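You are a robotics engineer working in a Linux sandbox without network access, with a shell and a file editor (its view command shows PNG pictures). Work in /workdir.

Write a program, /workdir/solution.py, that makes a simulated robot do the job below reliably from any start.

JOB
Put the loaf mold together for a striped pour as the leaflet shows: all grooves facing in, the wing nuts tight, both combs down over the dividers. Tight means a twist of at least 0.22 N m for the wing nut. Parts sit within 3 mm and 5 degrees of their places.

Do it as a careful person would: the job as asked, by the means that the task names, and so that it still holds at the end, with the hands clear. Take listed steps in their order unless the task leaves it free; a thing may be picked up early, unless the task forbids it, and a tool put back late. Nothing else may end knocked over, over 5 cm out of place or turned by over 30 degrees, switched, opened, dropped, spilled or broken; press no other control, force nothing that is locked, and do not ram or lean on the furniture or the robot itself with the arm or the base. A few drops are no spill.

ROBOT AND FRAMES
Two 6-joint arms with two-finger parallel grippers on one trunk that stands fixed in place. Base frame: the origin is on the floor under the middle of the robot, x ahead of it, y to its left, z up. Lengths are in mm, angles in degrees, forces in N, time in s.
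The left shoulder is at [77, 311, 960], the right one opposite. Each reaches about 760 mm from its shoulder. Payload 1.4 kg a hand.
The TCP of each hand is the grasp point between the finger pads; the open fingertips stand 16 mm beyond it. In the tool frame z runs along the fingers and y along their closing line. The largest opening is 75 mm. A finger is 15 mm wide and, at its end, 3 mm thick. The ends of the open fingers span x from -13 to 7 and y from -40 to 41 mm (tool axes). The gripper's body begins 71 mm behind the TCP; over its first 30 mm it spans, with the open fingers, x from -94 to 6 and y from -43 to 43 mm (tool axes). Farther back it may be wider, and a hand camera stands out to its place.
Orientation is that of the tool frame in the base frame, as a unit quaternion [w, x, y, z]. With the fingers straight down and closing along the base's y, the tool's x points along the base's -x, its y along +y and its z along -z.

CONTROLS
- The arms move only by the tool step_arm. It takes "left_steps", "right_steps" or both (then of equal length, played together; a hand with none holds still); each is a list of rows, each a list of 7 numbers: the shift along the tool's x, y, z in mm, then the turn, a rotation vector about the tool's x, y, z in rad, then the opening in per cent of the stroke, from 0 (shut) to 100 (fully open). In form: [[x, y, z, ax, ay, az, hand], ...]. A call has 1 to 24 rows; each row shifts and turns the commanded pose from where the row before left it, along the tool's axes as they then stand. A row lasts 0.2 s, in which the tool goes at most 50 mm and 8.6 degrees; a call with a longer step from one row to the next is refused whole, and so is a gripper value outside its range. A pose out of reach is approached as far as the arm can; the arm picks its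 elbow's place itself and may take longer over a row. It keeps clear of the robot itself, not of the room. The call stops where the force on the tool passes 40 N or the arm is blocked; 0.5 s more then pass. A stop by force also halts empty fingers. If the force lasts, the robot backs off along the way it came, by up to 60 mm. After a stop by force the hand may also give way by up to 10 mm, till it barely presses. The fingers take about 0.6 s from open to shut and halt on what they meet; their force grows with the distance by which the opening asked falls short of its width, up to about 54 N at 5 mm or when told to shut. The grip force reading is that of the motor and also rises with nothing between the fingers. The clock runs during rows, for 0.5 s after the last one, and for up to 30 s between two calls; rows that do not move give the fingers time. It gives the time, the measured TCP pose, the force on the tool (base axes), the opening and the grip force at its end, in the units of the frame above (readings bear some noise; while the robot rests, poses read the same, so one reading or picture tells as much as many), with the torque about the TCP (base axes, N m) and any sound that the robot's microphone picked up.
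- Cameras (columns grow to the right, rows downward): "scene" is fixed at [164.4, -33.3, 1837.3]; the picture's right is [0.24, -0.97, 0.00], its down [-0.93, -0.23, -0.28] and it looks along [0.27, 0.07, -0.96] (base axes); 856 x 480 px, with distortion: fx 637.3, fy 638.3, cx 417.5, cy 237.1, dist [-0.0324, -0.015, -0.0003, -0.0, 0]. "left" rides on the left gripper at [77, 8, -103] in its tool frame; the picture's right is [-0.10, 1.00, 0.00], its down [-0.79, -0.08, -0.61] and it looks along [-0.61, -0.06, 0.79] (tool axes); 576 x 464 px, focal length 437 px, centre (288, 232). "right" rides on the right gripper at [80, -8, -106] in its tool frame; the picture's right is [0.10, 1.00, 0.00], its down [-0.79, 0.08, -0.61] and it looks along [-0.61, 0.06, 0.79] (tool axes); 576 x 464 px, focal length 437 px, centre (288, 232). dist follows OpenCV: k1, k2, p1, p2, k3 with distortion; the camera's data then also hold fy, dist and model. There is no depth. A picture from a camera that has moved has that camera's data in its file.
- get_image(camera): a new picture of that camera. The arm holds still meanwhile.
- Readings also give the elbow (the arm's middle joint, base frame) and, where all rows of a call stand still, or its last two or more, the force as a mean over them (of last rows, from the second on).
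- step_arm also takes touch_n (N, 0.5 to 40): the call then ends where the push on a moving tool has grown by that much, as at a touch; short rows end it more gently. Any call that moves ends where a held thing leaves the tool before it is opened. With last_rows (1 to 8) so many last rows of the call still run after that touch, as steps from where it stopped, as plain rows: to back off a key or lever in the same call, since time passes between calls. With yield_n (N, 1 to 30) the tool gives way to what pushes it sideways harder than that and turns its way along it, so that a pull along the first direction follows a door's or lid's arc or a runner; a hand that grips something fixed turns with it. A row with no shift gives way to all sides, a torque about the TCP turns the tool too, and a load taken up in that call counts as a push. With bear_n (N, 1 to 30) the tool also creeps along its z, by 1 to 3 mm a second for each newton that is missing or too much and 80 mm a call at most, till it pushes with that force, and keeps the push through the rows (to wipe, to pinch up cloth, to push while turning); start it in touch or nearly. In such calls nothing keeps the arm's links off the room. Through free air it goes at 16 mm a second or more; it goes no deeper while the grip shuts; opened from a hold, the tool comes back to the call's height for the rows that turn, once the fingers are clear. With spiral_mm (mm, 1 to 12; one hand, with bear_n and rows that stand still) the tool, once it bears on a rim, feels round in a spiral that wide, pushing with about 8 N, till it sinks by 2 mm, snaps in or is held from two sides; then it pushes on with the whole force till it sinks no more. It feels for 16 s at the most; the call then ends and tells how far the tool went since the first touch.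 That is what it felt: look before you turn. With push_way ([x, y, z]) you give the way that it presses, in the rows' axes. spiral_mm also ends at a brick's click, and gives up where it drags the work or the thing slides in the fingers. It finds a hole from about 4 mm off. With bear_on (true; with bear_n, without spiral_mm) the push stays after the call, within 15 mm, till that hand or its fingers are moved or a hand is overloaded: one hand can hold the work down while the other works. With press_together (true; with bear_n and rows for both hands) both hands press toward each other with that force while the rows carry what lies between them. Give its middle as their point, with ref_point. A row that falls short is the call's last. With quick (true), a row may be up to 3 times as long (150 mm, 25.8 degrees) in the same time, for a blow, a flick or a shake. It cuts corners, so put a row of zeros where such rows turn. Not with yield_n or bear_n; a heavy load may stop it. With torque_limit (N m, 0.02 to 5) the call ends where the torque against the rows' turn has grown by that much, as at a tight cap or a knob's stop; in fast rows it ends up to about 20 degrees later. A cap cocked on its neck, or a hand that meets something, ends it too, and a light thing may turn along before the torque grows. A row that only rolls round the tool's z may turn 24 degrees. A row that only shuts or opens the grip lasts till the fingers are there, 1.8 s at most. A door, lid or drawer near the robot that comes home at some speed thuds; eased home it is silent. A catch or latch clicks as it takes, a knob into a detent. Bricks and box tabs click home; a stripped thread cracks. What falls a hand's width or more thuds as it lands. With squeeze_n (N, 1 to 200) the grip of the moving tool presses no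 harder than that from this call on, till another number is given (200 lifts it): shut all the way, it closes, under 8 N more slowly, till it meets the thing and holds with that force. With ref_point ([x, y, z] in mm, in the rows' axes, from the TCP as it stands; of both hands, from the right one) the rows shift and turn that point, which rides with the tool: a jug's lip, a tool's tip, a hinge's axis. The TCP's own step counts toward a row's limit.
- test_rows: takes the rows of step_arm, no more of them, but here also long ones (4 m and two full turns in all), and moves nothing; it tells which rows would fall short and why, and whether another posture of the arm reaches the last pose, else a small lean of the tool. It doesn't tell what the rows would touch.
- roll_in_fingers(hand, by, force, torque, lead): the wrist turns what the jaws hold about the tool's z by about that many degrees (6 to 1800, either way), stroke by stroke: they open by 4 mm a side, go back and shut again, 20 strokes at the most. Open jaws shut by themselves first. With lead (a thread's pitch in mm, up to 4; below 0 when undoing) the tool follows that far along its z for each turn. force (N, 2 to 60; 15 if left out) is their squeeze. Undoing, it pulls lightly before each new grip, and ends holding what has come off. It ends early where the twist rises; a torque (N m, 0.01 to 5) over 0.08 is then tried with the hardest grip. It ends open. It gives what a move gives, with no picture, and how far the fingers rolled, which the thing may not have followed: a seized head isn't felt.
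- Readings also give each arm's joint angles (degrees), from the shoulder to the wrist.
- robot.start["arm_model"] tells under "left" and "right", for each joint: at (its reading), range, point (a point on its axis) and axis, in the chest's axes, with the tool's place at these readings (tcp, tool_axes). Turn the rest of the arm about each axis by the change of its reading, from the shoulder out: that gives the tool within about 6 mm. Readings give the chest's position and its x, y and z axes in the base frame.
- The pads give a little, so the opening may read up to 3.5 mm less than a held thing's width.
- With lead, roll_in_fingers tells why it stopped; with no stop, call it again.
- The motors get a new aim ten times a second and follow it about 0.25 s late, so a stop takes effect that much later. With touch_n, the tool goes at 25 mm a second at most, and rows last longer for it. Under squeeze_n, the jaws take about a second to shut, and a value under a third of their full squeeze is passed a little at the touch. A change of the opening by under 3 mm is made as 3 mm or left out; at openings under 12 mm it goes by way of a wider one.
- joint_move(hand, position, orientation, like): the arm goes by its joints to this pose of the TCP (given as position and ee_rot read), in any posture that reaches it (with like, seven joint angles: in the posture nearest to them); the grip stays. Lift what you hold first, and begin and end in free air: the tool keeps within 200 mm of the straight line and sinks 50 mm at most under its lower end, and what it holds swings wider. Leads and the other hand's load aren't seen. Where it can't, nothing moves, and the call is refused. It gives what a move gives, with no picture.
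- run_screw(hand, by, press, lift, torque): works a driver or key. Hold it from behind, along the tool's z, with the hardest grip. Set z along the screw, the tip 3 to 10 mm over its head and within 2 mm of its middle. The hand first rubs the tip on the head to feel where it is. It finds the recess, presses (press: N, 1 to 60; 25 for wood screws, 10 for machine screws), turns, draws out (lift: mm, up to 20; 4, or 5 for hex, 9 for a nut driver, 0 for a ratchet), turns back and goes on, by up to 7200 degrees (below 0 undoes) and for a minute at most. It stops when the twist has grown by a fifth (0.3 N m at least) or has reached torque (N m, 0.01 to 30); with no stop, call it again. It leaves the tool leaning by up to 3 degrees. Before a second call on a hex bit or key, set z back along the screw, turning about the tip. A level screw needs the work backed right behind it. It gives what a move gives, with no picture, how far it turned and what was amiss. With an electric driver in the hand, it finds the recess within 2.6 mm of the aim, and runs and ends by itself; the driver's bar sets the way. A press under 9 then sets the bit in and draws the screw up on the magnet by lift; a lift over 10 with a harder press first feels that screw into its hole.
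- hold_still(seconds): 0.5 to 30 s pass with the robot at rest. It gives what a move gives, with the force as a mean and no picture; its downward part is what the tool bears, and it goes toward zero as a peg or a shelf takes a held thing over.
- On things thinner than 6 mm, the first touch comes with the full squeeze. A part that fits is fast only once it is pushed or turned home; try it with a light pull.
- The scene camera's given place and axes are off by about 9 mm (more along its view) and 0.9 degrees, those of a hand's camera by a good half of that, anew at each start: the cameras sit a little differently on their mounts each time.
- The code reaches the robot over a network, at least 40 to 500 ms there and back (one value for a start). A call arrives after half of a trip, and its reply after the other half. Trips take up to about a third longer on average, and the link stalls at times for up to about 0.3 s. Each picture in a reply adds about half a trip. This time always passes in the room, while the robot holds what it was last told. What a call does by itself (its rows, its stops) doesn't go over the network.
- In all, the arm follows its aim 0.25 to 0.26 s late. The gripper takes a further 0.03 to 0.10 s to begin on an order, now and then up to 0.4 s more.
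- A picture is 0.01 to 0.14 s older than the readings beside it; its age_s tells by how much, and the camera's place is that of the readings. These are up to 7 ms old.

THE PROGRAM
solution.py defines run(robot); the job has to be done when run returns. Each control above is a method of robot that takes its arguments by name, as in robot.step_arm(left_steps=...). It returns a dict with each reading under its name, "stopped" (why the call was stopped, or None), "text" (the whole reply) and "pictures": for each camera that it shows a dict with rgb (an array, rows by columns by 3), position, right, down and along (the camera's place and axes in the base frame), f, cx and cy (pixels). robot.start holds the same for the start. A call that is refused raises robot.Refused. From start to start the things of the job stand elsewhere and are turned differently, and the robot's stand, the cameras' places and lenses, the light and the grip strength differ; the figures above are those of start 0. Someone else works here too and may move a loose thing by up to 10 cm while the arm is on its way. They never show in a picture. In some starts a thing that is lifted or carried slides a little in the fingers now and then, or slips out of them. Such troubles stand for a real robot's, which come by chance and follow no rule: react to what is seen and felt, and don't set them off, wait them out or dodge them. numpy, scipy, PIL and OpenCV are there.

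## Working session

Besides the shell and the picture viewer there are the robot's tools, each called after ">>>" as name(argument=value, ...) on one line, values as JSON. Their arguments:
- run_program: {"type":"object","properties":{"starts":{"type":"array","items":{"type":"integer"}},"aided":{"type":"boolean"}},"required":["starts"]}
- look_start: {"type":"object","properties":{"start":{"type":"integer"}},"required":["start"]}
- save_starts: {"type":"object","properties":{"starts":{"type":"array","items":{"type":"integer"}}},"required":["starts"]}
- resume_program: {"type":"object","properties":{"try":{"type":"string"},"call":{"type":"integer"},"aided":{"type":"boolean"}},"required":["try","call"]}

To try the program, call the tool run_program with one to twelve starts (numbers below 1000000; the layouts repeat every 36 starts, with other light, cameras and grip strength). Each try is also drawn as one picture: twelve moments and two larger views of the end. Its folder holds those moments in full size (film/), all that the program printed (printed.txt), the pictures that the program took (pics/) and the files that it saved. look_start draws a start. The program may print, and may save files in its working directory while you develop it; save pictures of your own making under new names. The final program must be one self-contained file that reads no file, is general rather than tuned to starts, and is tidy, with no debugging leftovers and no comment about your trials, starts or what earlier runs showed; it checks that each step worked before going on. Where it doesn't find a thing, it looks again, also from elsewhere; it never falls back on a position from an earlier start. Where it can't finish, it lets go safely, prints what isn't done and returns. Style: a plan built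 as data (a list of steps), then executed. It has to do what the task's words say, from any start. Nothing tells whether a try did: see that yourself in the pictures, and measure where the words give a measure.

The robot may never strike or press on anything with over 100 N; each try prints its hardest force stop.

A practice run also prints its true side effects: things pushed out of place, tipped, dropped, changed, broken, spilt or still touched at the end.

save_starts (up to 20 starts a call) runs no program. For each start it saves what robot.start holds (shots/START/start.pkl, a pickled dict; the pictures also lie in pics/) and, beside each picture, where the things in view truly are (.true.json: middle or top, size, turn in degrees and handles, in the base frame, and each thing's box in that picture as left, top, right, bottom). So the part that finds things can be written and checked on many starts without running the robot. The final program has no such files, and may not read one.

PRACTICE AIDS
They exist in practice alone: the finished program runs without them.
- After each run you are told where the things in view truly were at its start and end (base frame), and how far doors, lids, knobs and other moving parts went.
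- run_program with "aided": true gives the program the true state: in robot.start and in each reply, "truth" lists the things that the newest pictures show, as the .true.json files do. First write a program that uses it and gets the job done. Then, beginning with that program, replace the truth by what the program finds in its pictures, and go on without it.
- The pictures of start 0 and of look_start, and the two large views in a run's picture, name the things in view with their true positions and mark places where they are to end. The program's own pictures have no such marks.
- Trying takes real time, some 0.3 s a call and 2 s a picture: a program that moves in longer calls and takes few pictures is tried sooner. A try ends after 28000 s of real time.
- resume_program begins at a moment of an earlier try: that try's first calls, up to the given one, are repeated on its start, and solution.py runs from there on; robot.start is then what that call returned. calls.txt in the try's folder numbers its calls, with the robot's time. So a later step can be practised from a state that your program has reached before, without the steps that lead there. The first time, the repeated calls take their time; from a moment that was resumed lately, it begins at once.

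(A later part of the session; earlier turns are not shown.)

```bash
cd /workdir; wc -l src/*.py; ls tools exp | head -80
```

```text
   190 src/a_kin.py
   185 src/b_shapes.py
   303 src/c_fit.py
   182 src/d_belief.py
   155 src/e_space.py
   269 src/f_cell.py
   298 src/g_plan.py
   262 src/h_hands.py
   142 src/i_fitting.py
   174 src/j_nuts.py
   132 src/k_base.py
   364 src/l_survey.py
   198 src/z_job.py
  2854 total
exp:
b1.py
e1.py
e2.py
e3.py
e4.py
e5.py
fit0.py
h1.py
i1.py
j1.py
mini.py
n1.py
n2.py
n3.py
n4.py
n5.py
n6.py
n7.py
nlib.py
s1.py
t_arm.py
t_arm2.py
t_ba.py
t_base.py
t_class.py
t_det.py
t_det2.py
t_dims.py
t_ekf.py
t_finger0.py
t_finger1.py
t_full.py
t_nut0.py
t_p2.py
t_plan.py
t_play.py
t_play2.py
t_play3.py
t_space.py
t_stat.py
t_table.py
t_trunk.py

tools:
__pycache__
all.py
dbg.py
dev.py
mk.py
mont.py
n
off.py
slips.py
sub.py
top.py
v.py
zoom.py
```

```bash
cd /workdir; cat src/z_job.py
```

```text
# ---------------------------------------------------------------- the job

ATTEMPTS = 10
TOLERANCE = 3.0


class Job(Surveyor):
    """The steps of the plan, and getting back on track when one of them goes wrong."""

    def stand_nuts(self):
        """Stand up the nuts that can be reached now, clear of where the mold is going to be."""
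        self.site = self.choose_site()[0]
        for nut in self.loose('nut') * 2:
            move = not upright(nut.T) and nut.failures < 3 and Planner(self, nut).clear()
            if move:
                self.shift(move)
        self.site = None

    def fit(self, seat):
        """Get a part into this seat, by as many moves as it takes."""
        for _ in range(8):
            if self.occupant(seat):
                return self.true_up(self.occupant(seat))
            holder = next((arm for arm in self.arms.values() if arm.held), None)
            if holder:
                self.pass_along(holder, seat)
            else:
                self.pick_for(seat)
        raise Trouble(f'no {seat.kind} can be brought to its place')

    def pick_for(self, seat):
        """Take a part that can go to the seat, or else bring one to where it can be taken better."""
        planners = [Planner(self, thing) for thing in self.loose(seat.kind)]
        stands, slab = seat.kind != 'divider', seat.kind != 'nut'
        for plans, action in (((planner.direct(seat) for planner in planners), self.take),
                              ((planner.regrip(seat) for planner in planners if stands), self.shift),
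                              ((planner.take_to_pass_on(seat) for planner in planners if slab), self.take),
                              ((planner.fetch() for planner in planners if stands), self.shift),
                              ((planner.sweep() for planner in planners), self.sweep)):
            move = cheapest(plans)
            if move:
                return action(move)
        raise Trouble(f'no {seat.kind} can be taken hold of')

    def pass_along(self, arm, seat):
        """Bring the held part to the seat, or to the other hand, or back to the table."""
        thing = arm.held
        planner, take = Planner(self, thing), Move(0.0, arm, thing, arm.hold, thing.T)
        tired = thing.kind == 'nut' and arm.tries >= 2
        move = not tired and planner.into_seat(arm, arm.hold, seat)
        arm.tries += 1
        thing.failures += arm.tries > 1
        if move:
            return (self.start_nut if thing.kind == 'nut' else self.insert)(move, seat)
        move = thing.kind != 'nut' and planner.pass_on(take, seat)
        return self.hand_over(move) if move else self.set_aside(arm)

    def set_aside(self, arm):
        """Put down what the arm holds at a free place."""
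        thing = arm.held
        planner, take = Planner(self, thing), Move(0.0, arm, thing, arm.hold, thing.T)
        attitudes = [np.eye(3)] * (thing.kind != 'divider' and take.grip.steepness > 0.25) + [turn(X, 90), turn(X, -90)]
        move = next(filter(None, (planner.to_table([take], attitude, [take]) for attitude in attitudes)), None)
        if move is None:
            raise Trouble(f'no place to put a {thing.kind} down')
        self.put_down(move)

    def error(self, thing):
        """By how many millimetres a fitted part is off its place."""
        return float(np.linalg.norm(apply(thing.local, thing.shape.middle) - apply(thing.nominal, thing.shape.middle)))

    def true_up(self, thing):
        """Take a fitted part again and centre it, if it sits near the end of what is allowed."""
        for _ in range(0 if thing.kind == 'nut' else 2):
            move = self.error(thing) > 0.75 * TOLERANCE and cheapest(Planner(self, thing).takes)
            if move:
                seat, pose, self.watched = thing.seat, thing.nominal, False
                self.grasp(move.arm, thing, move.grip)
                self.leave_in(move.arm, seat, pose)

    def fasten(self, seat):
        self.fit(seat)
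        self.tighten(seat)

    def check(self):
        """Look at the finished mold from several sides."""
        parts = [thing for thing in self.things if thing.seat and thing.kind != 'nut']
        for thing in parts:
            self.belief.loosen(thing, spread(0.7, 0.3))
        for arm in list(self.arms.values()) * 2:
            self.park(self.other(arm))
            self.examine(apply(self.base.T, MOLD[0, 1] * (CUBE * [1, 1, 0] + Z)), arms=[arm], distance=(250, 380), rise=(45, 88))
        note('ERRORS', {t.seat.name: round(self.error(t), 1) for t in parts})
        for thing in parts:
            if self.error(thing) > TOLERANCE:
                print(f'Not done: {thing.seat.name} is {self.error(thing):.1f} mm off its place.')

    def withdraw(self):
        for arm in self.arms.values():
            self.back_off(arm)
        for arm in self.arms.values():
            self.park(arm)

    def back_off(self, arm):
        """Get the hand, and what it holds, out into free air."""
        self.go({arm: [arm.q]}, free=False)
        if not arm.held and arm.opening < arm.gap + 3:
            self.fingers(arm, min(STROKE, arm.gap + 14), squeeze_n=200)
        for _ in range(4):
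            if self.space(arm).room(arm.q, arm.gap, arm.load) > 12:
                break
            self.rise(arm, 30, 8.0)

    def recover(self, trouble):
        """Back off, and find again whatever is not where it was believed to be."""
        lost = [thing for thing in self.things if thing.misses >= 3 and (not thing.parent or thing.kind == 'nut' and not thing.held)]
        if isinstance(trouble, Lost) and trouble.thing in self.things and trouble.thing not in lost:
            lost.append(trouble.thing)
        if trouble is None and not lost:
            return
        note('RECOVER', trouble, [thing.kind for thing in lost])
        for arm in self.arms.values():
            self.back_off(arm)
            if arm.held:
                self.check_grip(arm)
        around = lost[0].middle if lost else None
        for thing in lost:
            if thing.kind == 'base':
                self.relocate_base()
            else:
                self.forget(thing)
        if self.surveyed:
            self.search(around=around)
            self.mark_clips()

    def relocate_base(self):
        """Find the base, with all that is on it, within a hand's width of where it was."""
        base, start = self.base, self.base.T
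        guesses = [shifted(start, (x, y, 0)) for x in range(-90, 91, 45) for y in range(-90, 91, 45)]
        for _ in range(5):
            arm = self.move_to_see(apply(start, base.shape.corners * [1.3, 1.6, 0]), distance=(380, 480), rise=(55, 88))
            view, fits = self.picture(arm), []
            for T in guesses:
                self.belief.put(base, T, None, first_doubt('base', T, 2.5))
                solids = self.solids(base)
                trace = Trace(view, base.shape, T, solids)
                if trace.seen > 30:
                    fits.append((T, self.belief.measure(view, base, solids, trace)[0]))
            fits = [fit for fit in fits if fit[1].support > 0.8 and fit[1].seen > 50]
            T, found = max(fits, key=lambda fit: fit[1].seen * (fit[1].support - 0.6), default=(start, None))
            self.belief.put(base, T, None, first_doubt('base', T, 15 if found else 0.3))
            if found:
                solids = self.solids(base)
                self.belief.measure(view, base, solids, Trace(view, base.shape, found.T, solids))[1]()
                return
        raise Lost(base)

    def attempt(self, action, *arguments):
        """Carry out one step of the plan. Gives None, or the trouble that could not be overcome."""
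        trouble = None
        for _ in range(ATTEMPTS):
            try:
                self.recover(trouble)
                return action(self, *arguments)
            except (Trouble, self.robot.Refused) as error:
                trouble = error
                note('TROUBLE', error)
        return trouble

    def give_up(self):
        for arm in self.arms.values():
            if arm.held and self.attempt(lambda job: arm.held and job.set_aside(arm)):
                self.fingers(arm, STROKE)
        self.attempt(Job.withdraw)


PLAN = [('find the parts', Job.survey),
        ('stand up the wing nuts', Job.stand_nuts),
        ('draw the base within reach', Job.place_base),
        ('stand up the remaining wing nuts', Job.stand_nuts),
        *[(f'fit {seat.name}', Job.fit, seat) for seat in WALL_SEATS + PLATE_SEATS],
        *[step for seat in NUT_SEATS for step in ((f'start {seat.name}', Job.fit, seat), (f'tighten {seat.name}', Job.fasten, seat))],
        *[(f'fit {seat.name}', Job.fit, seat) for seat in DIVIDER_SEATS + COMB_SEATS],
        ('check the mold', Job.check),
        ('take the hands away', Job.withdraw)]


def run(robot):
    job = Job(robot)
    for index, (_, action, *arguments) in enumerate(PLAN):
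        trouble = job.attempt(action, *arguments)
        if trouble:
            job.give_up()
            print(f'Stopped because {trouble}. Not done: ' + ', '.join(step[0] for step in PLAN[index:]))
            return
    print('The mold is together.')
```

```bash
cd /workdir; cat src/g_plan.py
```

```text
# ---------------------------------------------------------------- where the parts belong

class Seat:
    """A part's place on the base. The part starts to engage `entry` mm above it, in the parts of kind `guide`."""

    def __init__(self, name, kind, place, yaws, entry, guide=None):
        self.name, self.kind, self.entry, self.guide = name, kind, entry, guide
        self.poses = [frame(turn(Z, yaw), place) for yaw in yaws]
        self.place = np.array(place, float)


WALL_TOP = BASE_THICK + WALL_HIGH
WALL_SEATS = [Seat(f'long wall {n + 1}', 'wall', (0, j * STUD_Y, BASE_THICK), [90 - 90 * j], STUD_TOP - BASE_THICK)
              for n, j in enumerate(BOTH)]
PLATE_SEATS = [Seat(f'end plate {n + 1}', 'plate', (i * GROOVE_X, 0, BASE_THICK), [-90 * i], WALL_HIGH, 'wall')
               for n, i in enumerate(BOTH)]
NUT_SEATS = [Seat(f'wing nut {n + 1}', 'nut', (i * STUD_X, j * STUD_Y, STUD_TOP), range(0, 360, 15), 0)
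             for n, (i, j) in enumerate([(-1, -1), (1, 1), (-1, 1), (1, -1)])]
DIVIDER_SEATS = [Seat(f'divider {n + 1}', 'divider', (0, k * LANE, BASE_THICK), [0, 180], WALL_HIGH, 'plate')
                 for n, k in enumerate((0, -1, 1))]
COMB_SEATS = [Seat(f'comb {n + 1}', 'comb', (i * NOTCH_X, 0, WALL_TOP - NOTCH_DEEP), [90, -90], 23, 'wall')
              for n, i in enumerate(BOTH)]
SEATS = WALL_SEATS + PLATE_SEATS + NUT_SEATS + DIVIDER_SEATS + COMB_SEATS
MOLD = np.array([[[-127, -74, 0], [127, 74, 112]]], float)


# ---------------------------------------------------------------- ways to hold a part

FINGERTIP = np.array([[6.7, 0, TIP], [-4.5, 0, TIP], [-9.0, 0, 10.0]])
GRIP_DEPTH = {'wall': 28.0, 'plate': 26.0, 'divider': 24.0, 'comb': 11.5}
WING_SPAN, WING_TIPS = 35.0, np.array([0, 0, 13.5])
NUT_PAD = np.array([0.8, 0, 9])
LEANS, ROUGH_LEANS = range(-44, 45, 4), range(-56, 57, 7)
LIFT, SWEEP_OPENING = 35.0, 9.0


def stations(start, goal, step):
    mm, degrees = apart(start, goal)
    count = max(1, math.ceil((mm + 2.5 * degrees) / step))
    return [between(start, goal, k / count) for k in range(count + 1)]


def upright(T):
    return T[2, 2] > 0.8


def pinch(point, down, across, lean, depth, pad, cant=0):
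    """The tool frame that has the pad's point `pad` on the line down through `point`, and its tips `depth` below."""
    R = turn(np.cross(across, down), cant) @ turn(across, lean) @ axes_zy(down, across)
    T = frame(R, point - R @ pad)
    return shifted(T, down * (depth - ((apply(T, FINGERTIP) - point) @ down).max()))


class Grip:
    """The tool's frame in a part's frame, the way along which it comes in, and the width between the pads."""

    def __init__(self, local, way, width, cost=0.0, margin=13.0):
        self.local, self.way, self.width, self.cost = local, way, width, cost
        self.opening, self.steepness = min(STROKE, width + margin), -local[2, 2]
        self.on_top = way[2] < -0.99

    def at(self, T, back=0.0):
        """The tool's frame for a part at T, this far before it gets there."""
        return T @ shifted(self.local, -back * self.way)


def nut_holds(down, rough):
    """By the wing tips, or roughly by the hub's two ends."""
    holds = []
    for cant in (-30, -20, -10, 0, 10, 20, 30) if rough else (0,):
        dip = abs(math.sin(math.radians(cant)))
        holds.append((WING_TIPS, down, unit(X - down * down[0]), (10 if down[2] < -0.8 else 7.4) - 17.5 * dip, NUT_PAD, cant, WING_SPAN, abs(cant) / 6))
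        if rough and abs(down[2]) < 0.6:
            holds.append((HUB_HIGH / 2 * Z, down, unit(Z - down * down[2]), -1 - 3 * dip, NUT_PAD, cant, 11.5, 1 + abs(cant) / 6))
    return holds


def slab_holds(kind, down, rough):
    """By the two faces at the top; if the part has fallen over, also at its other edges or across its height."""
    length, thickness, height = np.diff(SHAPES[kind].bounds, axis=0)[0]
    shifts, depth = length * np.array([-0.3, -0.15, 0, 0.15, 0.3] if rough else [0]), GRIP_DEPTH[kind]
    holds = [([x, 0, height], -Z, Y, depth, thickness, abs(x) / 10) for x in shifts]
    if rough and down[2] > -0.95:
        side = math.copysign(1, down[1])
        holds += [([x, 0, z], way, Y, 12.0, thickness, 2 + abs(x) / 10) for x in shifts for z, way in ((height, -Z), (0, Z))]
        holds += [([s * length / 2, 0, z * height], -s * X, Y, 16.0, thickness, length / 25) for s in BOTH for z in (0.2, 0.5, 0.8)]
        holds += [([x, -side * thickness / 2, height / 2], side * Y, Z, deep, height, cost + abs(x) / 25)
                  for x in shifts for deep, cost in ((thickness - 1.5, 0), (0.6 * thickness, 2))]
    return [(point, way, across, deep, [-0.2 * deep, 0, TIP - 0.6 * deep], 0, width, cost)
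            for point, way, across, deep, width, cost in holds if way @ down > -0.2 and width < STROKE]


def grips(kind, T, rough=False):
    """The ways to take hold of a part that rests at T; `rough` ones are second best."""
    down = -T[2, :3]
    holds = nut_holds(down, rough) if kind == 'nut' else slab_holds(kind, down, rough)
    found = [Grip(pinch(np.array(point), way, flip * across, lean, depth, pad, cant), way, width, cost + (lean / 35) ** 2)
             for point, way, across, depth, pad, cant, width, cost in holds for lean in (ROUGH_LEANS if rough else LEANS) for flip in BOTH]
    own = placed(SHAPES[kind].hull, np.eye(4))
    palm = gripper_shape(STROKE, np.array([80.0, 0, -106])).hull[2 * len(FINGER_SLABS):]
    return [grip for grip in found if separation(placed(palm, grip.local), own) > 4]


def strain(space, T, opening, rise, way=-Z):
    """How awkward it is to bring the tool to T over this last stretch of its way; infinite if it cannot be done."""
    tool = space.arm.tool
    q = tool.solve(T)
    spare = slack(q)
    if spare > 4:
        top = tool.solve(shifted(T, -rise * way))
        spare = min(spare, slack(top))
    if spare <= 4:
        return math.inf
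    room = space.room(q, opening, None, 12)
    if room < 3 or space.room(top, opening, None, 12) < 6:
        return math.inf
    return 20 / spare + 12 / room


class Move:
    """One arm takes a part with one grip and lets it go at `pose`, from where it comes to `rest`."""

    def __init__(self, cost, arm, thing, grip, pose, rest=None):
        self.cost, self.arm, self.thing, self.grip, self.pose, self.rest = cost, arm, thing, grip, pose, rest


def cheapest(moves):
    return min((move for move in moves if move and move.cost < math.inf), key=lambda move: move.cost, default=None)


class Planner:
    """Finds how a part gets to its seat: at once, or by way of places where it is set down and taken anew."""

    def __init__(self, cell, thing):
        self.cell, self.thing, self.kind = cell, thing, thing.kind
        self.spaces = {arm: cell.space(arm, [thing], alone=True).grazing() for arm in cell.arms.values()}
        mold = placed(MOLD, cell.base.T if cell.site is None else cell.site)
        self.later = {arm: Space(arm, np.vstack([space.obstacles, mold])) for arm, space in self.spaces.items()}
        self.obstacles = np.vstack([cell.obstacles([thing]), mold] + cell.swept())
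        self.takes = self.ways_to_take(grips(self.kind, thing.T))

    def strain_at(self, arm, grip, T, rise=LIFT, way=-Z):
        return strain(self.spaces[arm], grip.at(T), grip.opening, rise, way)

    def coming_in(self, arm, grip, T):
        return self.strain_at(arm, grip, T, LIFT, T[:3, :3] @ grip.way)

    def whim(self):
        """After a failure, other choices get their chance."""
        return self.cell.rng.uniform(0, self.thing.failures)

    def ways_to_take(self, choice):
        T = self.thing.T
        moves = [Move(grip.cost + self.coming_in(arm, grip, T) + self.whim(), arm, self.thing, grip, T) for arm in self.spaces for grip in choice]
        return sorted((move for move in moves if move.cost < math.inf), key=lambda move: move.cost)

    def into_seat(self, arm, grip, seat, cost=0.0):
        """The easiest of a seat's poses for this grip; that pose is given in the base's frame."""
        fit = grip.steepness > 0.78 and grip.width == WING_SPAN if self.kind == 'nut' else grip.steepness > 0.65 and grip.on_top
        cost += 4 * (1 - grip.steepness)
        return cheapest(Move(cost + self.strain_at(arm, grip, self.cell.base.T @ pose, seat.entry + 15) + self.whim(), arm, self.thing, grip, pose)
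                        for pose in seat.poses if fit)

    def direct(self, seat):
        return cheapest(self.into_seat(take.arm, take.grip, seat, take.cost) for take in self.takes)

    def free_place(self, attitude):
        """A random pose in this attitude on the table or on a board, and a cost for its nearness to things; or None."""
        table, shape, rng = self.cell.table, SHAPES[self.kind], self.cell.rng
        T = frame(turn(Z, rng.uniform(0, 360)) @ attitude, [*rng.uniform([max(table.near, 230), max(table.right, -520)], [600, 560]), 0])
        corners = apply(T, shape.corners)
        if table.inset(corners).min() < (22 if self.kind == 'nut' else 8):
            return None
        floor = TABLE + BOARD_THICK * any((np.abs(apply(inv(board.T), corners)[:, :2]) < board.shape.bounds[1, :2] - 6).all()
                                         for board in self.cell.all('board'))
        T[2, 3] = floor + (HUB_RADIUS if self.kind == 'nut' and not upright(T) else -corners[:, 2].min())
        room = separation(placed(shape.hull, T), self.obstacles[tops(self.obstacles) > floor + 4])
        return None if room < 14 else (T, 25 / room + np.linalg.norm(T[:2, 3] - self.cell.base.T[:2, 3]) / 400)

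    def set_down(self, take, rest):
        """The cheapest way to leave the part at `rest`. A nut that is let go tipped falls upright."""
        moves = []
        for tip in (-28, -18, 0, 18, 28) if self.kind == 'nut' and upright(rest) and not upright(take.pose) else (0,):
            pose = shifted(rest @ frame(turn(X, tip)), HUB_RADIUS * abs(math.sin(math.radians(tip))) * Z)
            steepness = -(pose @ take.grip.local)[2, 2]
            if steepness > 0.68:
                cost = take.cost + (tip / 22) ** 2 + 3 * (1 - steepness) + self.strain_at(take.arm, take.grip, pose)
                moves.append(Move(cost, take.arm, self.thing, take.grip, pose, rest))
        return cheapest(moves)

    def to_table(self, takes, attitude, onward):
        """The best move to a free place at which one of the `onward` moves can take over."""
        moves = []
        for _ in range(1500 if takes and onward else 0):
            rest, cost = self.free_place(attitude) or (None, math.inf)
            cost += first_finite(move.cost + strain(self.later[move.arm], rest @ move.grip.local, move.grip.opening, LIFT)
                                 for move in onward if rest is not None)
            move = cost < math.inf and next(filter(None, (self.set_down(take, rest) for take in takes)), None)
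            if move:
                move.cost += cost
                moves.append(move)
                if len(moves) == 30:
                    break
        return cheapest(moves)

    def regrip(self, seat):
        """Stand the part where it can be taken to its seat from."""
        onward = [self.into_seat(arm, grip, seat, grip.cost) for arm in self.spaces for grip in grips(self.kind, np.eye(4))[::3]]
        takes = [take for take in self.takes if take.grip.steepness > 0.25]
        return self.to_table(takes, np.eye(3), sorted(filter(None, onward), key=lambda move: move.cost))

    def clear(self):
        """Move the part out of the way, if possible so that it stands ready."""
        onward = [Move(grip.cost, arm, self.thing, grip, None) for arm in self.spaces for grip in grips(self.kind, np.eye(4)) if grip.cost < 0.25]
        return self.to_table([take for take in self.takes if take.grip.steepness > 0.25], np.eye(3), onward) or self.fetch()

    def rough_takes(self):
        return self.ways_to_take(grips(self.kind, self.thing.T, rough=True))

    def fetch(self):
        """Bring the part, held anyhow, to an open place where it is easy to take."""
        attitude = np.eye(3) if upright(self.thing.T) else self.thing.T[:3, :3]
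        if self.kind != 'nut' and not upright(self.thing.T):
            attitude = rot(np.cross(attitude[:, 1] * np.sign(attitude[2, 1]), Z)) @ attitude
        choice = [grip for grip in grips(self.kind, frame(attitude), self.kind != 'nut') if grip.cost < 1.7 and (self.kind != 'nut' or grip.steepness > 0.5)]
        onward = [Move(grip.cost, arm, self.thing, grip, None) for arm in self.spaces for grip in choice]
        return self.to_table(self.rough_takes()[:25], attitude, sorted(onward, key=lambda move: move.cost))

    def pass_on(self, take, seat):
        """Where in the air, and how, the other hand takes the part by its top from the hand that has it."""
        giver, taker, rng, moves = take.arm, self.cell.other(take.arm), self.cell.rng, []
        hand = np.vstack([placed(giver.hull(take.grip.opening), take.grip.at(np.eye(4), back)) for back in (0, 20)])
        choice = [grip for grip in grips(self.kind, np.eye(4), rough=True) if grip.steepness > 0.8
                  and all(separation(placed(taker.hull(grip.opening), grip.at(np.eye(4), back)), hand) > 7 for back in (0, 25, 50))]
        costs = [grip.cost + getattr(self.into_seat(taker, grip, seat), 'cost', 12) for grip in choice]
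        for k in np.argsort(costs)[rng.integers(min(10, len(choice)), size=1200)] if choice else ():
            a, b = take.grip.local[:3, 2], choice[k].local[:3, 2]
            apart_from = unit(a - b + rng.normal(0, 0.05, 3))
            R = rot(rng.normal(0, [0.3, 0.4, 0.6])) @ axes_zy(SIDE[giver.hand] * Y, -Z) @ axes_zy(apart_from, a + b + rng.normal(0, 0.1, 3)).T
            T = frame(R, rng.uniform([280, -160, TABLE + 100], [520, 160, TABLE + 280]) - R @ self.thing.shape.middle)
            cost = take.cost + costs[k] + (T[2, 3] - TABLE) / 150 + self.coming_in(giver, take.grip, T)
            cost += self.coming_in(taker, choice[k], T) if cost < math.inf else 0
            if cost < math.inf and separation(placed(self.thing.shape.hull, T), self.obstacles) > 30:
                qa, qb = giver.tool.solve(take.grip.at(T)), taker.tool.solve(choice[k].at(T))
                if min(separation(links(giver.hand, qa), taker.boxes(qb)), separation(links(taker.hand, qb), giver.boxes(qa))) > 20:
                    moves.append(Move(cost, taker, self.thing, choice[k], T))
            if len(moves) == 30:
                break
        return cheapest(moves)

    def take_to_pass_on(self, seat):
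        """A rough hold from which the part gets to its seat, if need be by way of the other hand."""
        takes = self.rough_takes()
        direct = [(self.into_seat(take.arm, take.grip, seat, take.cost), take) for take in takes[:40]]
        options = [pair for pair in direct if pair[0]] or [(self.pass_on(take, seat), take) for take in takes[:8] + takes[8:64:7]]
        return min((pair for pair in options if pair[0]), key=lambda pair: pair[0].cost, default=(None, None))[1]

    def awkwardness(self, point):
        """How hemmed in, or how far out of reach, a part would be at this point."""
        dot, tall = placed(np.zeros((1, 2, 3)), frame(None, point + 60 * Z)), self.obstacles[tops(self.obstacles) > point[2] + 25]
        far = min(np.linalg.norm((point - shoulder(hand))[:2]) for hand in SIDE)
        return (110 - separation(dot, tall, 110)) / 10 + max(0, far - 450) / 10 + max(0, 60 - self.cell.table.inset(point)) / 10

    def sweep(self):
        """A stroke of the fingertips that slides the part to where it is easier to get at. The move's pose is the tool's last."""
        thing, rng, moves = self.thing, self.cell.rng, []
        own, floor = placed(thing.shape.hull, thing.T), self.cell.floor(thing.middle[None, :2])[0]
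        others = self.cell.obstacles([thing])
        others = others[tops(others) > floor + 4]
        room = min(6, separation(own, others))
        for _ in range(4000):
            bearing = rng.uniform(0, 360) if self.kind == 'nut' else heading(thing.T[:3, 0]) + 90 * rng.integers(4)
            arm, stroke = list(self.spaces)[rng.integers(2)], level(bearing) * rng.uniform(20, 80)
            way = [shifted(thing.T, share * stroke) for share in (0.25, 0.5, 0.75, 1)]
            if self.cell.table.inset(thing.middle + stroke) < 25 or min(separation(placed(thing.shape.hull, T), others) for T in way) < room - 1:
                continue
            R = turn(level(rng.uniform(0, 360)), rng.uniform(0, 62)) @ turn(Z, rng.uniform(0, 360)) @ TOOL_DOWN
            tips = np.vstack([FINGERTIP + s * (SWEEP_OPENING / 2 + 3) * Y for s in BOTH]) @ R.T
            T = frame(R, [*(thing.middle - tips.mean(0))[:2], floor + min(3.0, thing.shape.bounds[1, 1] - 1.5) - tips[:, 2].min()])
            if slack(arm.tool.solve(T)) < 0:
                continue
            first = next(pose for pose in (shifted(T, -back * level(bearing)) for back in range(12, 400, 4))
                         if separation(placed(arm.hull(SWEEP_OPENING), pose), own) > 4)
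            last = shifted(first, stroke + 4 * level(bearing))
            cost = self.awkwardness(thing.middle + stroke) + self.whim() + apart(first, T)[0] / 15
            for pose in (first, between(first, last, 0.5), last):
                cost += strain(self.spaces[arm], pose, SWEEP_OPENING, LIFT) / 3 if cost < math.inf else 0
            if cost < math.inf:
                moves.append(Move(cost, arm, thing, Grip(inv(thing.T) @ first, -thing.T[2, :3], SWEEP_OPENING, margin=0), last, way[-1]))
            if len(moves) == 60:
                break
        return cheapest(moves)


def first_finite(costs):
    return next((cost for cost in costs if cost < math.inf), math.inf)
```

```bash
cd /workdir; cat src/f_cell.py src/e_space.py
```

```text
# ---------------------------------------------------------------- moving and looking

class Trouble(Exception):
    """A step did not go as planned."""


class NoWay(Trouble):
    """No clear route was found."""


def read_frame(reply, hand):
    w, x, y, z = reply[hand + '_ee_rot']
    return frame(Rotation.from_quat([x, y, z, w]).as_matrix(), reply[hand + '_position'])


def read_joints(reply, hand):
    q = inverse(hand, read_frame(reply, hand))
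    return np.delete(reply[hand + '_joint angles'], 2) if q is None else q


def aim_after(stop, aims, measured):
    """The commanded pose once a call has stopped: after a touch it stays on its row's line."""
    row = re.search(r"row (\d+).*row's line", stop)
    if not row:
        return measured
    before, aim = aims[int(row[1]) - 1:int(row[1]) + 1]
    way = (aim - before)[:3, 3] + 1e-6 * Z
    return shifted(aim, way * ((measured - aim)[:3, 3] @ way) / (way @ way))


def scene_view(picture):
    return View(picture, Thing('camera', camera_frame(picture)), colour_cast(picture['rgb']))


class Arm:
    """One arm: where it is, where it was told to be, and what it holds."""

    DEAD_BAND = np.array([0.2, 0.33, 0.22, 0.18, 0.22, 0.2])
    DROOP = np.array([0, 0.7, 0.7, 0.7, 0.7, 0])

    def __init__(self, hand, start, belief):
        self.hand, self.held, self.grip, self.hulls, self.fixes, self.tries = hand, None, None, {}, 0, 0
        self.tool = belief.add(Tool(hand, read_joints(start, hand)), np.diag(Tool.SPREAD ** 2))
        picture = start['pictures'][hand]
        self.camera = belief.add(Thing('camera', inv(read_frame(start, hand)) @ camera_frame(picture), self.tool), spread(6, 0.3))
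        self.casts, self.lens = [colour_cast(picture['rgb'])], Lens(picture, None)
        self.aim, self.opening, self.gap, self.squeeze = read_frame(start, hand), STROKE, start[hand + '_finger_gap'], 0.0

    @property
    def T(self):
        return self.tool.T

    @property
    def q(self):
        return self.tool.q

    @property
    def load(self):
        return None if self.held is None else (self.held.shape, self.held.local)

    @property
    def hold(self):
        """The grip as it has turned out."""
        return Grip(inv(self.held.local), self.grip.way, self.grip.width)

    def hull(self, gap):
        if round(gap) not in self.hulls:
            self.hulls[round(gap)] = gripper_shape(round(gap), self.camera.local[:3, 3]).hull
        return self.hulls[round(gap)]

    def boxes(self, q=None, gap=None):
        q = self.q if q is None else q
        T = self.tool.place(q)
        rows = [links(self.hand, q), placed(self.hull(gap or self.gap), T)]
        return np.vstack(rows + ([placed(self.held.shape.hull, T @ self.held.local)] if self.held else []))

    def droop(self, q):
        """By how much the joints hang behind their aim under the load in the hand."""
        T, points, axes = chain(self.hand, q)
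        return self.DROOP * self.tool.load * 0.00981 * (np.cross(T[:3, 3] - points, Z) * axes).sum(1)


class Cell:
    """The robot, and what it knows of the table."""

    def __init__(self, robot):
        self.robot, self.belief, self.things = robot, Belief(), []
        self.arms = {hand: Arm(hand, robot.start, self.belief) for hand in SIDE}
        self.reply, self.table, self.rng = robot.start, Table(), np.random.default_rng(0)
        self.fixtures, self.clues, self.unseen, self.site, self.watched, self.surveyed = [], [], NO_BOXES, None, False, False
        self.table.add(scene_view(robot.start['pictures']['scene']), 1.0)

    def other(self, arm):
        return self.arms[OTHER[arm.hand]]

    def all(self, kind):
        return [thing for thing in self.things if thing.kind == kind]

    @property
    def base(self):
        return self.all('base')[0]

    def seated(self, kind):
        return [thing for thing in self.all(kind) if thing.seat]

    def loose(self, kind):
        return [thing for thing in self.all(kind) if not thing.parent]

    def occupant(self, seat):
        return next((thing for thing in self.things if thing.seat is seat), None)

    def floor(self, xy):
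        """The height of the table, a board, the base or a fitted wall under these places."""
        z = np.full(len(xy), TABLE + BOARD_THICK / 2 * (len(self.all('board')) < 2))
        for slab in self.all('board') + self.all('base') + self.seated('wall'):
            x, y, height = slab.shape.hull[0, 1]
            z[(np.abs((xy - slab.T[:2, 3]) @ slab.T[:2, :2]) < [x, y]).all(1)] = TABLE + height + BASE_THICK * bool(slab.seat)
        return z

    def add(self, thing, S):
        self.things.append(thing)
        return self.belief.add(thing, S)

    def forget(self, thing):
        self.things.remove(thing)
        self.belief.remove(thing)

    def obstacles(self, without=()):
        rows = [placed(STAND, np.eye(4)), self.table.boxes(), self.unseen, *self.fixtures]
        rows += [placed(t.shape.hull, t.T) for t in self.things if t not in without and not t.held]
        return np.vstack(rows)

    def swept(self):
        """The room that the base needs on its way to its site."""
        way = [] if self.site is None else stations(self.base.T, self.site, 30.0)
        return [placed(self.base.shape.hull + [[-8, -8, 0], [8, 8, 0]], T) for T in way]

    def space(self, arm, without=(), alone=False):
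        """Free space for an arm; `alone` assumes that the other one has made way."""
        rows = self.obstacles(without)
        if not alone:
            rows = np.vstack([rows, self.other(arm).boxes() + np.array([0] * 3 + [8] * 3 + [0] * 9)])
        return Space(arm, rows)

    def send(self, orders, **options):
        """Play lists of (commanded frame, opening in mm), one per arm. Gives the reason for a stop, or None."""
        count = max(len(rows) for rows in orders.values())
        for first in range(0, count, 24):
            steps, aims = {}, {arm: [arm.aim] for arm in orders}
            for arm, rows in orders.items():
                steps[arm.hand + '_steps'] = []
                for k in range(first, min(first + 24, count)):
                    T, opening = rows[min(k, len(rows) - 1)]
                    steps[arm.hand + '_steps'].append([*map(float, twist(inv(arm.aim) @ T)), float(np.clip(opening / STROKE * 100, 0, 100))])
                    arm.aim, arm.opening = T, opening
                    aims[arm].append(T)
            self.reply = self.robot.step_arm(**steps, **options)
            for arm in self.arms.values():
                self.belief.follow(arm.tool, read_joints(self.reply, arm.hand))
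                arm.gap, arm.squeeze = self.reply[arm.hand + '_finger_gap'], self.reply[arm.hand + '_grasp_force']
            if self.reply['stopped']:
                for arm in orders:
                    arm.aim = aim_after(self.reply['stopped'], aims[arm], read_frame(self.reply, arm.hand))
                return self.reply['stopped']
        return None

    def rows_through(self, arm, waypoints, speed, opening=None):
        """Rows along joint waypoints, leading each joint by its dead band and its droop. Also gives the last lead."""
        opening = arm.opening if opening is None else opening
        aim = inverse(arm.hand, arm.aim)
        lead = np.clip(aim - arm.q - arm.droop(arm.q), -arm.DEAD_BAND, arm.DEAD_BAND)
        rows, here = [], arm.q
        for q in waypoints:
            share = np.minimum(np.abs(q - here) / 0.12, 1)
            lead = lead + share * (np.sign(q - here) * arm.DEAD_BAND - lead)
            goal = q + lead + arm.droop(q)
            rows += [(T, opening) for T in joint_line(arm.hand, aim, goal, speed)]
            aim, here = goal, q
        return rows, lead

    def go(self, plans, speed=35.0, opening=None, free=True, **options):
        """Move arms through their joint waypoints. In `free` air, whatever they miss by corrects later aims."""
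        made = {arm: self.rows_through(arm, waypoints, speed, opening) for arm, waypoints in plans.items()}
        stopped = self.send({arm: rows for arm, (rows, _) in made.items()}, **options)
        for arm, (_, lead) in made.items():
            if free and not stopped:
                arm.aim = between(arm.aim, forward(arm.hand, arm.q + lead + arm.droop(arm.q)), 0.6)
        return stopped

    def line(self, arm, T, step=12.0):
        """Joint waypoints on the straight way to a true pose."""
        mm, degrees = apart(arm.T, T)
        n = max(1, math.ceil(max(mm / step, degrees / 6)))
        waypoints = [arm.tool.solve(between(arm.T, T, (k + 1) / n)) for k in range(n)]
        if min(slack(q) for q in waypoints) < 0:
            raise Trouble('a straight move leads out of reach')
        return waypoints

    def slide(self, arm, T, step=12.0, opening=None, free=True, **options):
        return self.go({arm: self.line(arm, T, step)}, 35.0, opening, free, **options)

    def travel(self, arm, goal, opening=None, without=()):
        """Go round everything to these joint readings."""
        gap = arm.gap if opening is None else max(arm.gap, opening)
        route = self.space(arm, without).route(arm.q, goal, gap, arm.load)
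        if route is None:
            raise NoWay(f'no way for the {arm.hand} arm')
        stopped = self.go({arm: route}, 35.0, opening)
        if stopped:
            raise Trouble(f'the {arm.hand} arm stopped: {stopped}')

    def fingers(self, arm, opening, **options):
        return self.send({arm: [(arm.aim, opening)] * 4}, **options)

    def solids(self, but=None):
        solids = [(gripper_shape(arm.gap, None), arm.T) for arm in self.arms.values()]
        return solids + [(t.shape, t.T) for t in self.things if t is not but]

    def picture(self, arm):
        picture = self.robot.get_image(camera=arm.hand)['pictures'][arm.hand]
        if len(arm.casts) < 9:
            arm.casts.append(colour_cast(picture['rgb']))
        return View(picture, arm.camera, np.median(arm.casts, 0))

    def check_mount(self, arm, view):
        """The fingers in the picture tell where the camera truly sits."""
        fingers = Thing('fingers', np.eye(4), arm.tool)
        fingers.shape = gripper_shape(arm.gap)
        found, take = self.belief.measure(view, fingers, [], Trace(view, fingers.shape, fingers.T, []))
        if found.support > 0.6:
            take()

    def regard(self, view):
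        """Fit everything known that the view shows, the plainest first. Gives each thing's match."""
        solids = self.solids()
        traces = {t: Trace(view, t.shape, t.T, [s for s in solids if s[0] is not t.shape or np.abs(s[1] - t.T).max() > 0]) for t in self.things}
        shown = [t for t in self.things if traces[t].seen > 8]
        doubts = {t: traces[t].doubt(self.belief.covariance(t, view.camera)) for t in shown}
        matches = {}
        for thing in sorted(shown, key=lambda t: (doubts[t] + 2) / traces[t].seen):
            solids = self.solids(thing)
            trace = Trace(view, thing.shape, thing.T, solids)
            if trace.seen < 8 + 2 * min(10, trace.doubt(self.belief.covariance(thing, view.camera)) if trace.count else 0):
                continue
            found, take = self.belief.measure(view, thing, solids, trace)
            found.good = found.support > 0.55 and found.surprise < 40
            if found.good:
                take()
                thing.misses = 0
            elif found.seen > 25 and found.support < 0.4:
                thing.misses += 1
            matches[thing] = found
        return matches

    def look(self, arm):
        return self.regard(self.picture(arm))


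def joint_line(hand, a, b, speed):
    """Tool frames between two sets of joint angles, spaced to suit a row."""
    n = 1
    while True:
        frames = [forward(hand, a + (b - a) * k / n) for k in range(n + 1)]
        worst = max(max(mm / speed, degrees / 8) for mm, degrees in map(apart, frames, frames[1:]))
        if worst <= 1:
            return frames[1:]
        n = max(n + 1, int(n * min(worst, 4)))


# ---------------------------------------------------------------- free space

STAND = np.array([[[-75, -415, 808], [166, 415, 896]], [[-70, -45, 896], [15, 45, 1400]], [[-110, -150, 1330], [90, 150, 1600]]], float)
NO_BOXES = np.zeros((0, 15))
NEXT, AFTER = [1, 2, 0], [2, 0, 1]


def placed(boxes, T):
    """Boxes as rows of centre, half size and axes."""
    return np.hstack([apply(T, boxes.mean(1)), (boxes[:, 1] - boxes[:, 0]) / 2, np.tile(T[:3, :3].ravel(), (len(boxes), 1))])


def tops(rows):
    return rows[:, 2] + (np.abs(rows[:, 12:]) * rows[:, 3:6]).sum(1)


def separation(A, B, enough=40.0):
    """The least distance between two sets of boxes, up to `enough`; below 0 they overlap."""
    Rb = B[:, 6:].reshape(-1, 3, 3)
    outside = np.maximum(np.abs((A[None, :, :3] - B[:, None, :3]) @ Rb) - B[:, None, 3:6], 0)
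    j, i = np.nonzero(np.sqrt((outside ** 2).sum(-1)) - np.sqrt((A[:, 3:6] ** 2).sum(1)) < enough)
    if not len(i):
        return enough
    Ra, a, b = A[i, 6:].reshape(-1, 3, 3), A[i, 3:6, None], B[j, None, 3:6]
    R = Ra.transpose(0, 2, 1) @ Rb[j]
    t = Ra.transpose(0, 2, 1) @ (B[j, :3] - A[i, :3])[..., None]
    Q = np.abs(R)
    faces_a = np.abs(t[..., 0]) - a[..., 0] - (Q * b).sum(2)
    faces_b = np.abs((t * R).sum(1)) - b[:, 0] - (Q * a).sum(1)
    crossed = (np.abs(t[:, AFTER] * R[:, NEXT] - t[:, NEXT] * R[:, AFTER]) - a[:, NEXT] * Q[:, AFTER] - a[:, AFTER] * Q[:, NEXT]
               - b[..., NEXT] * Q[..., AFTER] - b[..., AFTER] * Q[..., NEXT] - 0.01) / np.sqrt(np.maximum(1 - R ** 2, 1e-6))
    return min(enough, float(np.maximum(np.maximum(faces_a, faces_b).max(1), crossed.max((1, 2))).min()))


class Table:
    """The table top, found by where the wood begins. Walls stand behind it and to its right, clear of the robot."""

    SIZE, CELL, LOW, STEP = np.array([700, 1260]), 5, np.array([100, -820]), 12

    def __init__(self):
        x, y = np.meshgrid(np.arange(self.LOW[0], 800, self.CELL), np.arange(self.LOW[1], 600, self.CELL), indexing='ij')
        self.points = np.stack([x, y, np.full(x.shape, TABLE)], -1)
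        self.wood, self.weight, self.near, self.right = np.zeros(x.shape), np.ones(x.shape), None, None

    def add(self, view, weight):
        uv, shown = view.project(self.points), view.shows(self.points)
        weight = lookup(np.float32(weight * np.ones(view.size[::-1])), uv) * shown
        self.wood += weight * (lookup(view.share['wood'] + view.share['blue'], uv) - 0.5)
        self.weight += weight
        mean, step = self.wood / self.weight, np.repeat([-1, 1], self.STEP)
        along_x, along_y = (np.correlate(profile, step)[:count] for profile, count in ((mean[:, 70:].sum(1), 45), (mean[40:].sum(0), 56)))
        self.near, self.right = self.LOW + self.CELL * (np.array([along_x.argmax(), along_y.argmax()]) + self.STEP - 0.5)

    def inset(self, points):
        """How far points lie inside the table's edges."""
        p = np.asarray(points)[..., :2] - [self.near, self.right]
        return np.minimum(p, self.SIZE - p).min(-1)

    def boxes(self):
        far, left = np.array([self.near, self.right]) + self.SIZE
        return placed(np.array([[[self.near - 30, self.right, TABLE - 60], [far, left + 30, TABLE]],
                                [[-FAR, self.right - 300, 0], [far, self.right + 5, 2000]],
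                                [[far, self.right, 0], [far + 300, left, 2000]],
                                [[0, left + 130, 0], [far, left + 400, 2000]]]), np.eye(4))


def links(hand, q):
    """Boxes round the shoulder, upper arm, forearm and wrist."""
    _, points, axes = chain(hand, q)
    rows = []
    for a, b, half in ((points[0] - 60 * Z, points[0] + Z, 42), (points[1], points[2], 42), (points[2], points[3], 46), (points[3], points[4], 50)):
        way = unit(b - a)
        R = np.column_stack([np.cross(axes[1], way), axes[1], way])
        rows.append(np.concatenate([(a + b) / 2, [half, half, np.linalg.norm(b - a) / 2 + 35], R.ravel()]))
    return np.array(rows)


class Space:
    """What one arm has to keep clear of."""

    def __init__(self, arm, obstacles):
        self.arm, self.obstacles = arm, obstacles

    def room(self, q, gap, load=None, enough=40.0):
        """Clearance of the whole arm at these joint readings; `load` is a carried (shape, pose in the hand)."""
        T = self.arm.tool.place(q)
        own = links(self.arm.hand, q)
        hand = placed(self.arm.hull(gap), T)
        if load is not None:
            hand = np.vstack([hand, placed(load[0].hull, T @ load[1])])
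        return min(separation(np.vstack([hand, own[2:]]), self.obstacles, enough), separation(hand, own[:2], enough) + 10)

    def grazing(self):
        """The same space for fingertips that are meant to come down to the table or a board."""
        rows = self.obstacles.copy()
        rows[tops(rows) < TABLE + BOARD_THICK + 3, 2] -= 4
        return Space(self.arm, rows)

    def fits(self, T, gap, margin):
        q = self.arm.tool.solve(T)
        return slack(q) > 3 and self.room(q, gap, None, margin + 1) > margin

    def route(self, start, goal, gap, load=None, margin=25.0):
        """Joint waypoints from start to goal, or None. Close to either end, less clearance is asked for."""
        tool = self.arm.tool
        ends = [(tool.place(q), self.room(q, gap, load)) for q in (start, goal)]

        def passable(a, b):
            n = int(np.abs(b - a) @ [0.5, 0.5, 0.4, 0.25, 0.2, 0.15]) + 2
            for s in np.random.default_rng(0).permutation(np.linspace(0, 1, n)):
                q = a + s * (b - a)
                T = tool.place(q)
                need = min([margin] + [room - 2 + 0.12 * np.dot(apart(T, end), [1, 1]) for end, room in ends])
                if self.room(q, gap, load, need + 1) < need:
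                    return False
            return True

        nodes = [start, goal]
        for q, (T, _) in zip((start, goal), ends):
            inward = unit((shoulder(self.arm.hand) - T[:3, 3]) * [1, 1, 0])
            for up, back in ((35, 0), (70, 0), (110, 0), (160, 0), (40, 40), (80, 60), (140, 70), (200, 90), (60, -60), (170, -70), (240, -60)):
                nodes.append(tool.solve(shifted(T, up * Z + back * inward)))
        rng = np.random.default_rng(0)
        for extra in (0, 25, 60):
            nodes = [q for q in nodes[2:] + [(start + goal) / 2 + rng.normal([0, -10, -5, 0, 0, 0], [25, 15, 20, 20, 20, 40]) for _ in range(extra)]
                     if slack(q) > 2 and self.room(q, gap, load) > min(margin, ends[0][1] + 5, ends[1][1] + 5)]
            nodes = [start, goal] + nodes
            path = shortest(nodes, passable)
            if path:
                return path
        return None


def shortest(nodes, passable):
    """The shortest chain from the first node to the second; links are tested only when they come up."""
    Q = np.array(nodes) * [1, 1, 1, 0.5, 0.5, 0.25]
    cost = np.linalg.norm(Q[:, None] - Q[None], axis=-1) + 8
    good = set()
    for _ in range(150):
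        distance, before = dijkstra(cost, indices=0, return_predecessors=True)
        if not np.isfinite(distance[1]):
            return None
        order = [1]
        while order[0]:
            order.insert(0, before[order[0]])
        for i, j in zip(order, order[1:]):
            if (i, j) not in good and not passable(nodes[i], nodes[j]):
                cost[i, j] = cost[j, i] = 0
                break
            good.add((i, j))
        else:
            return [nodes[i] for i in order[1:]]
    return None
```

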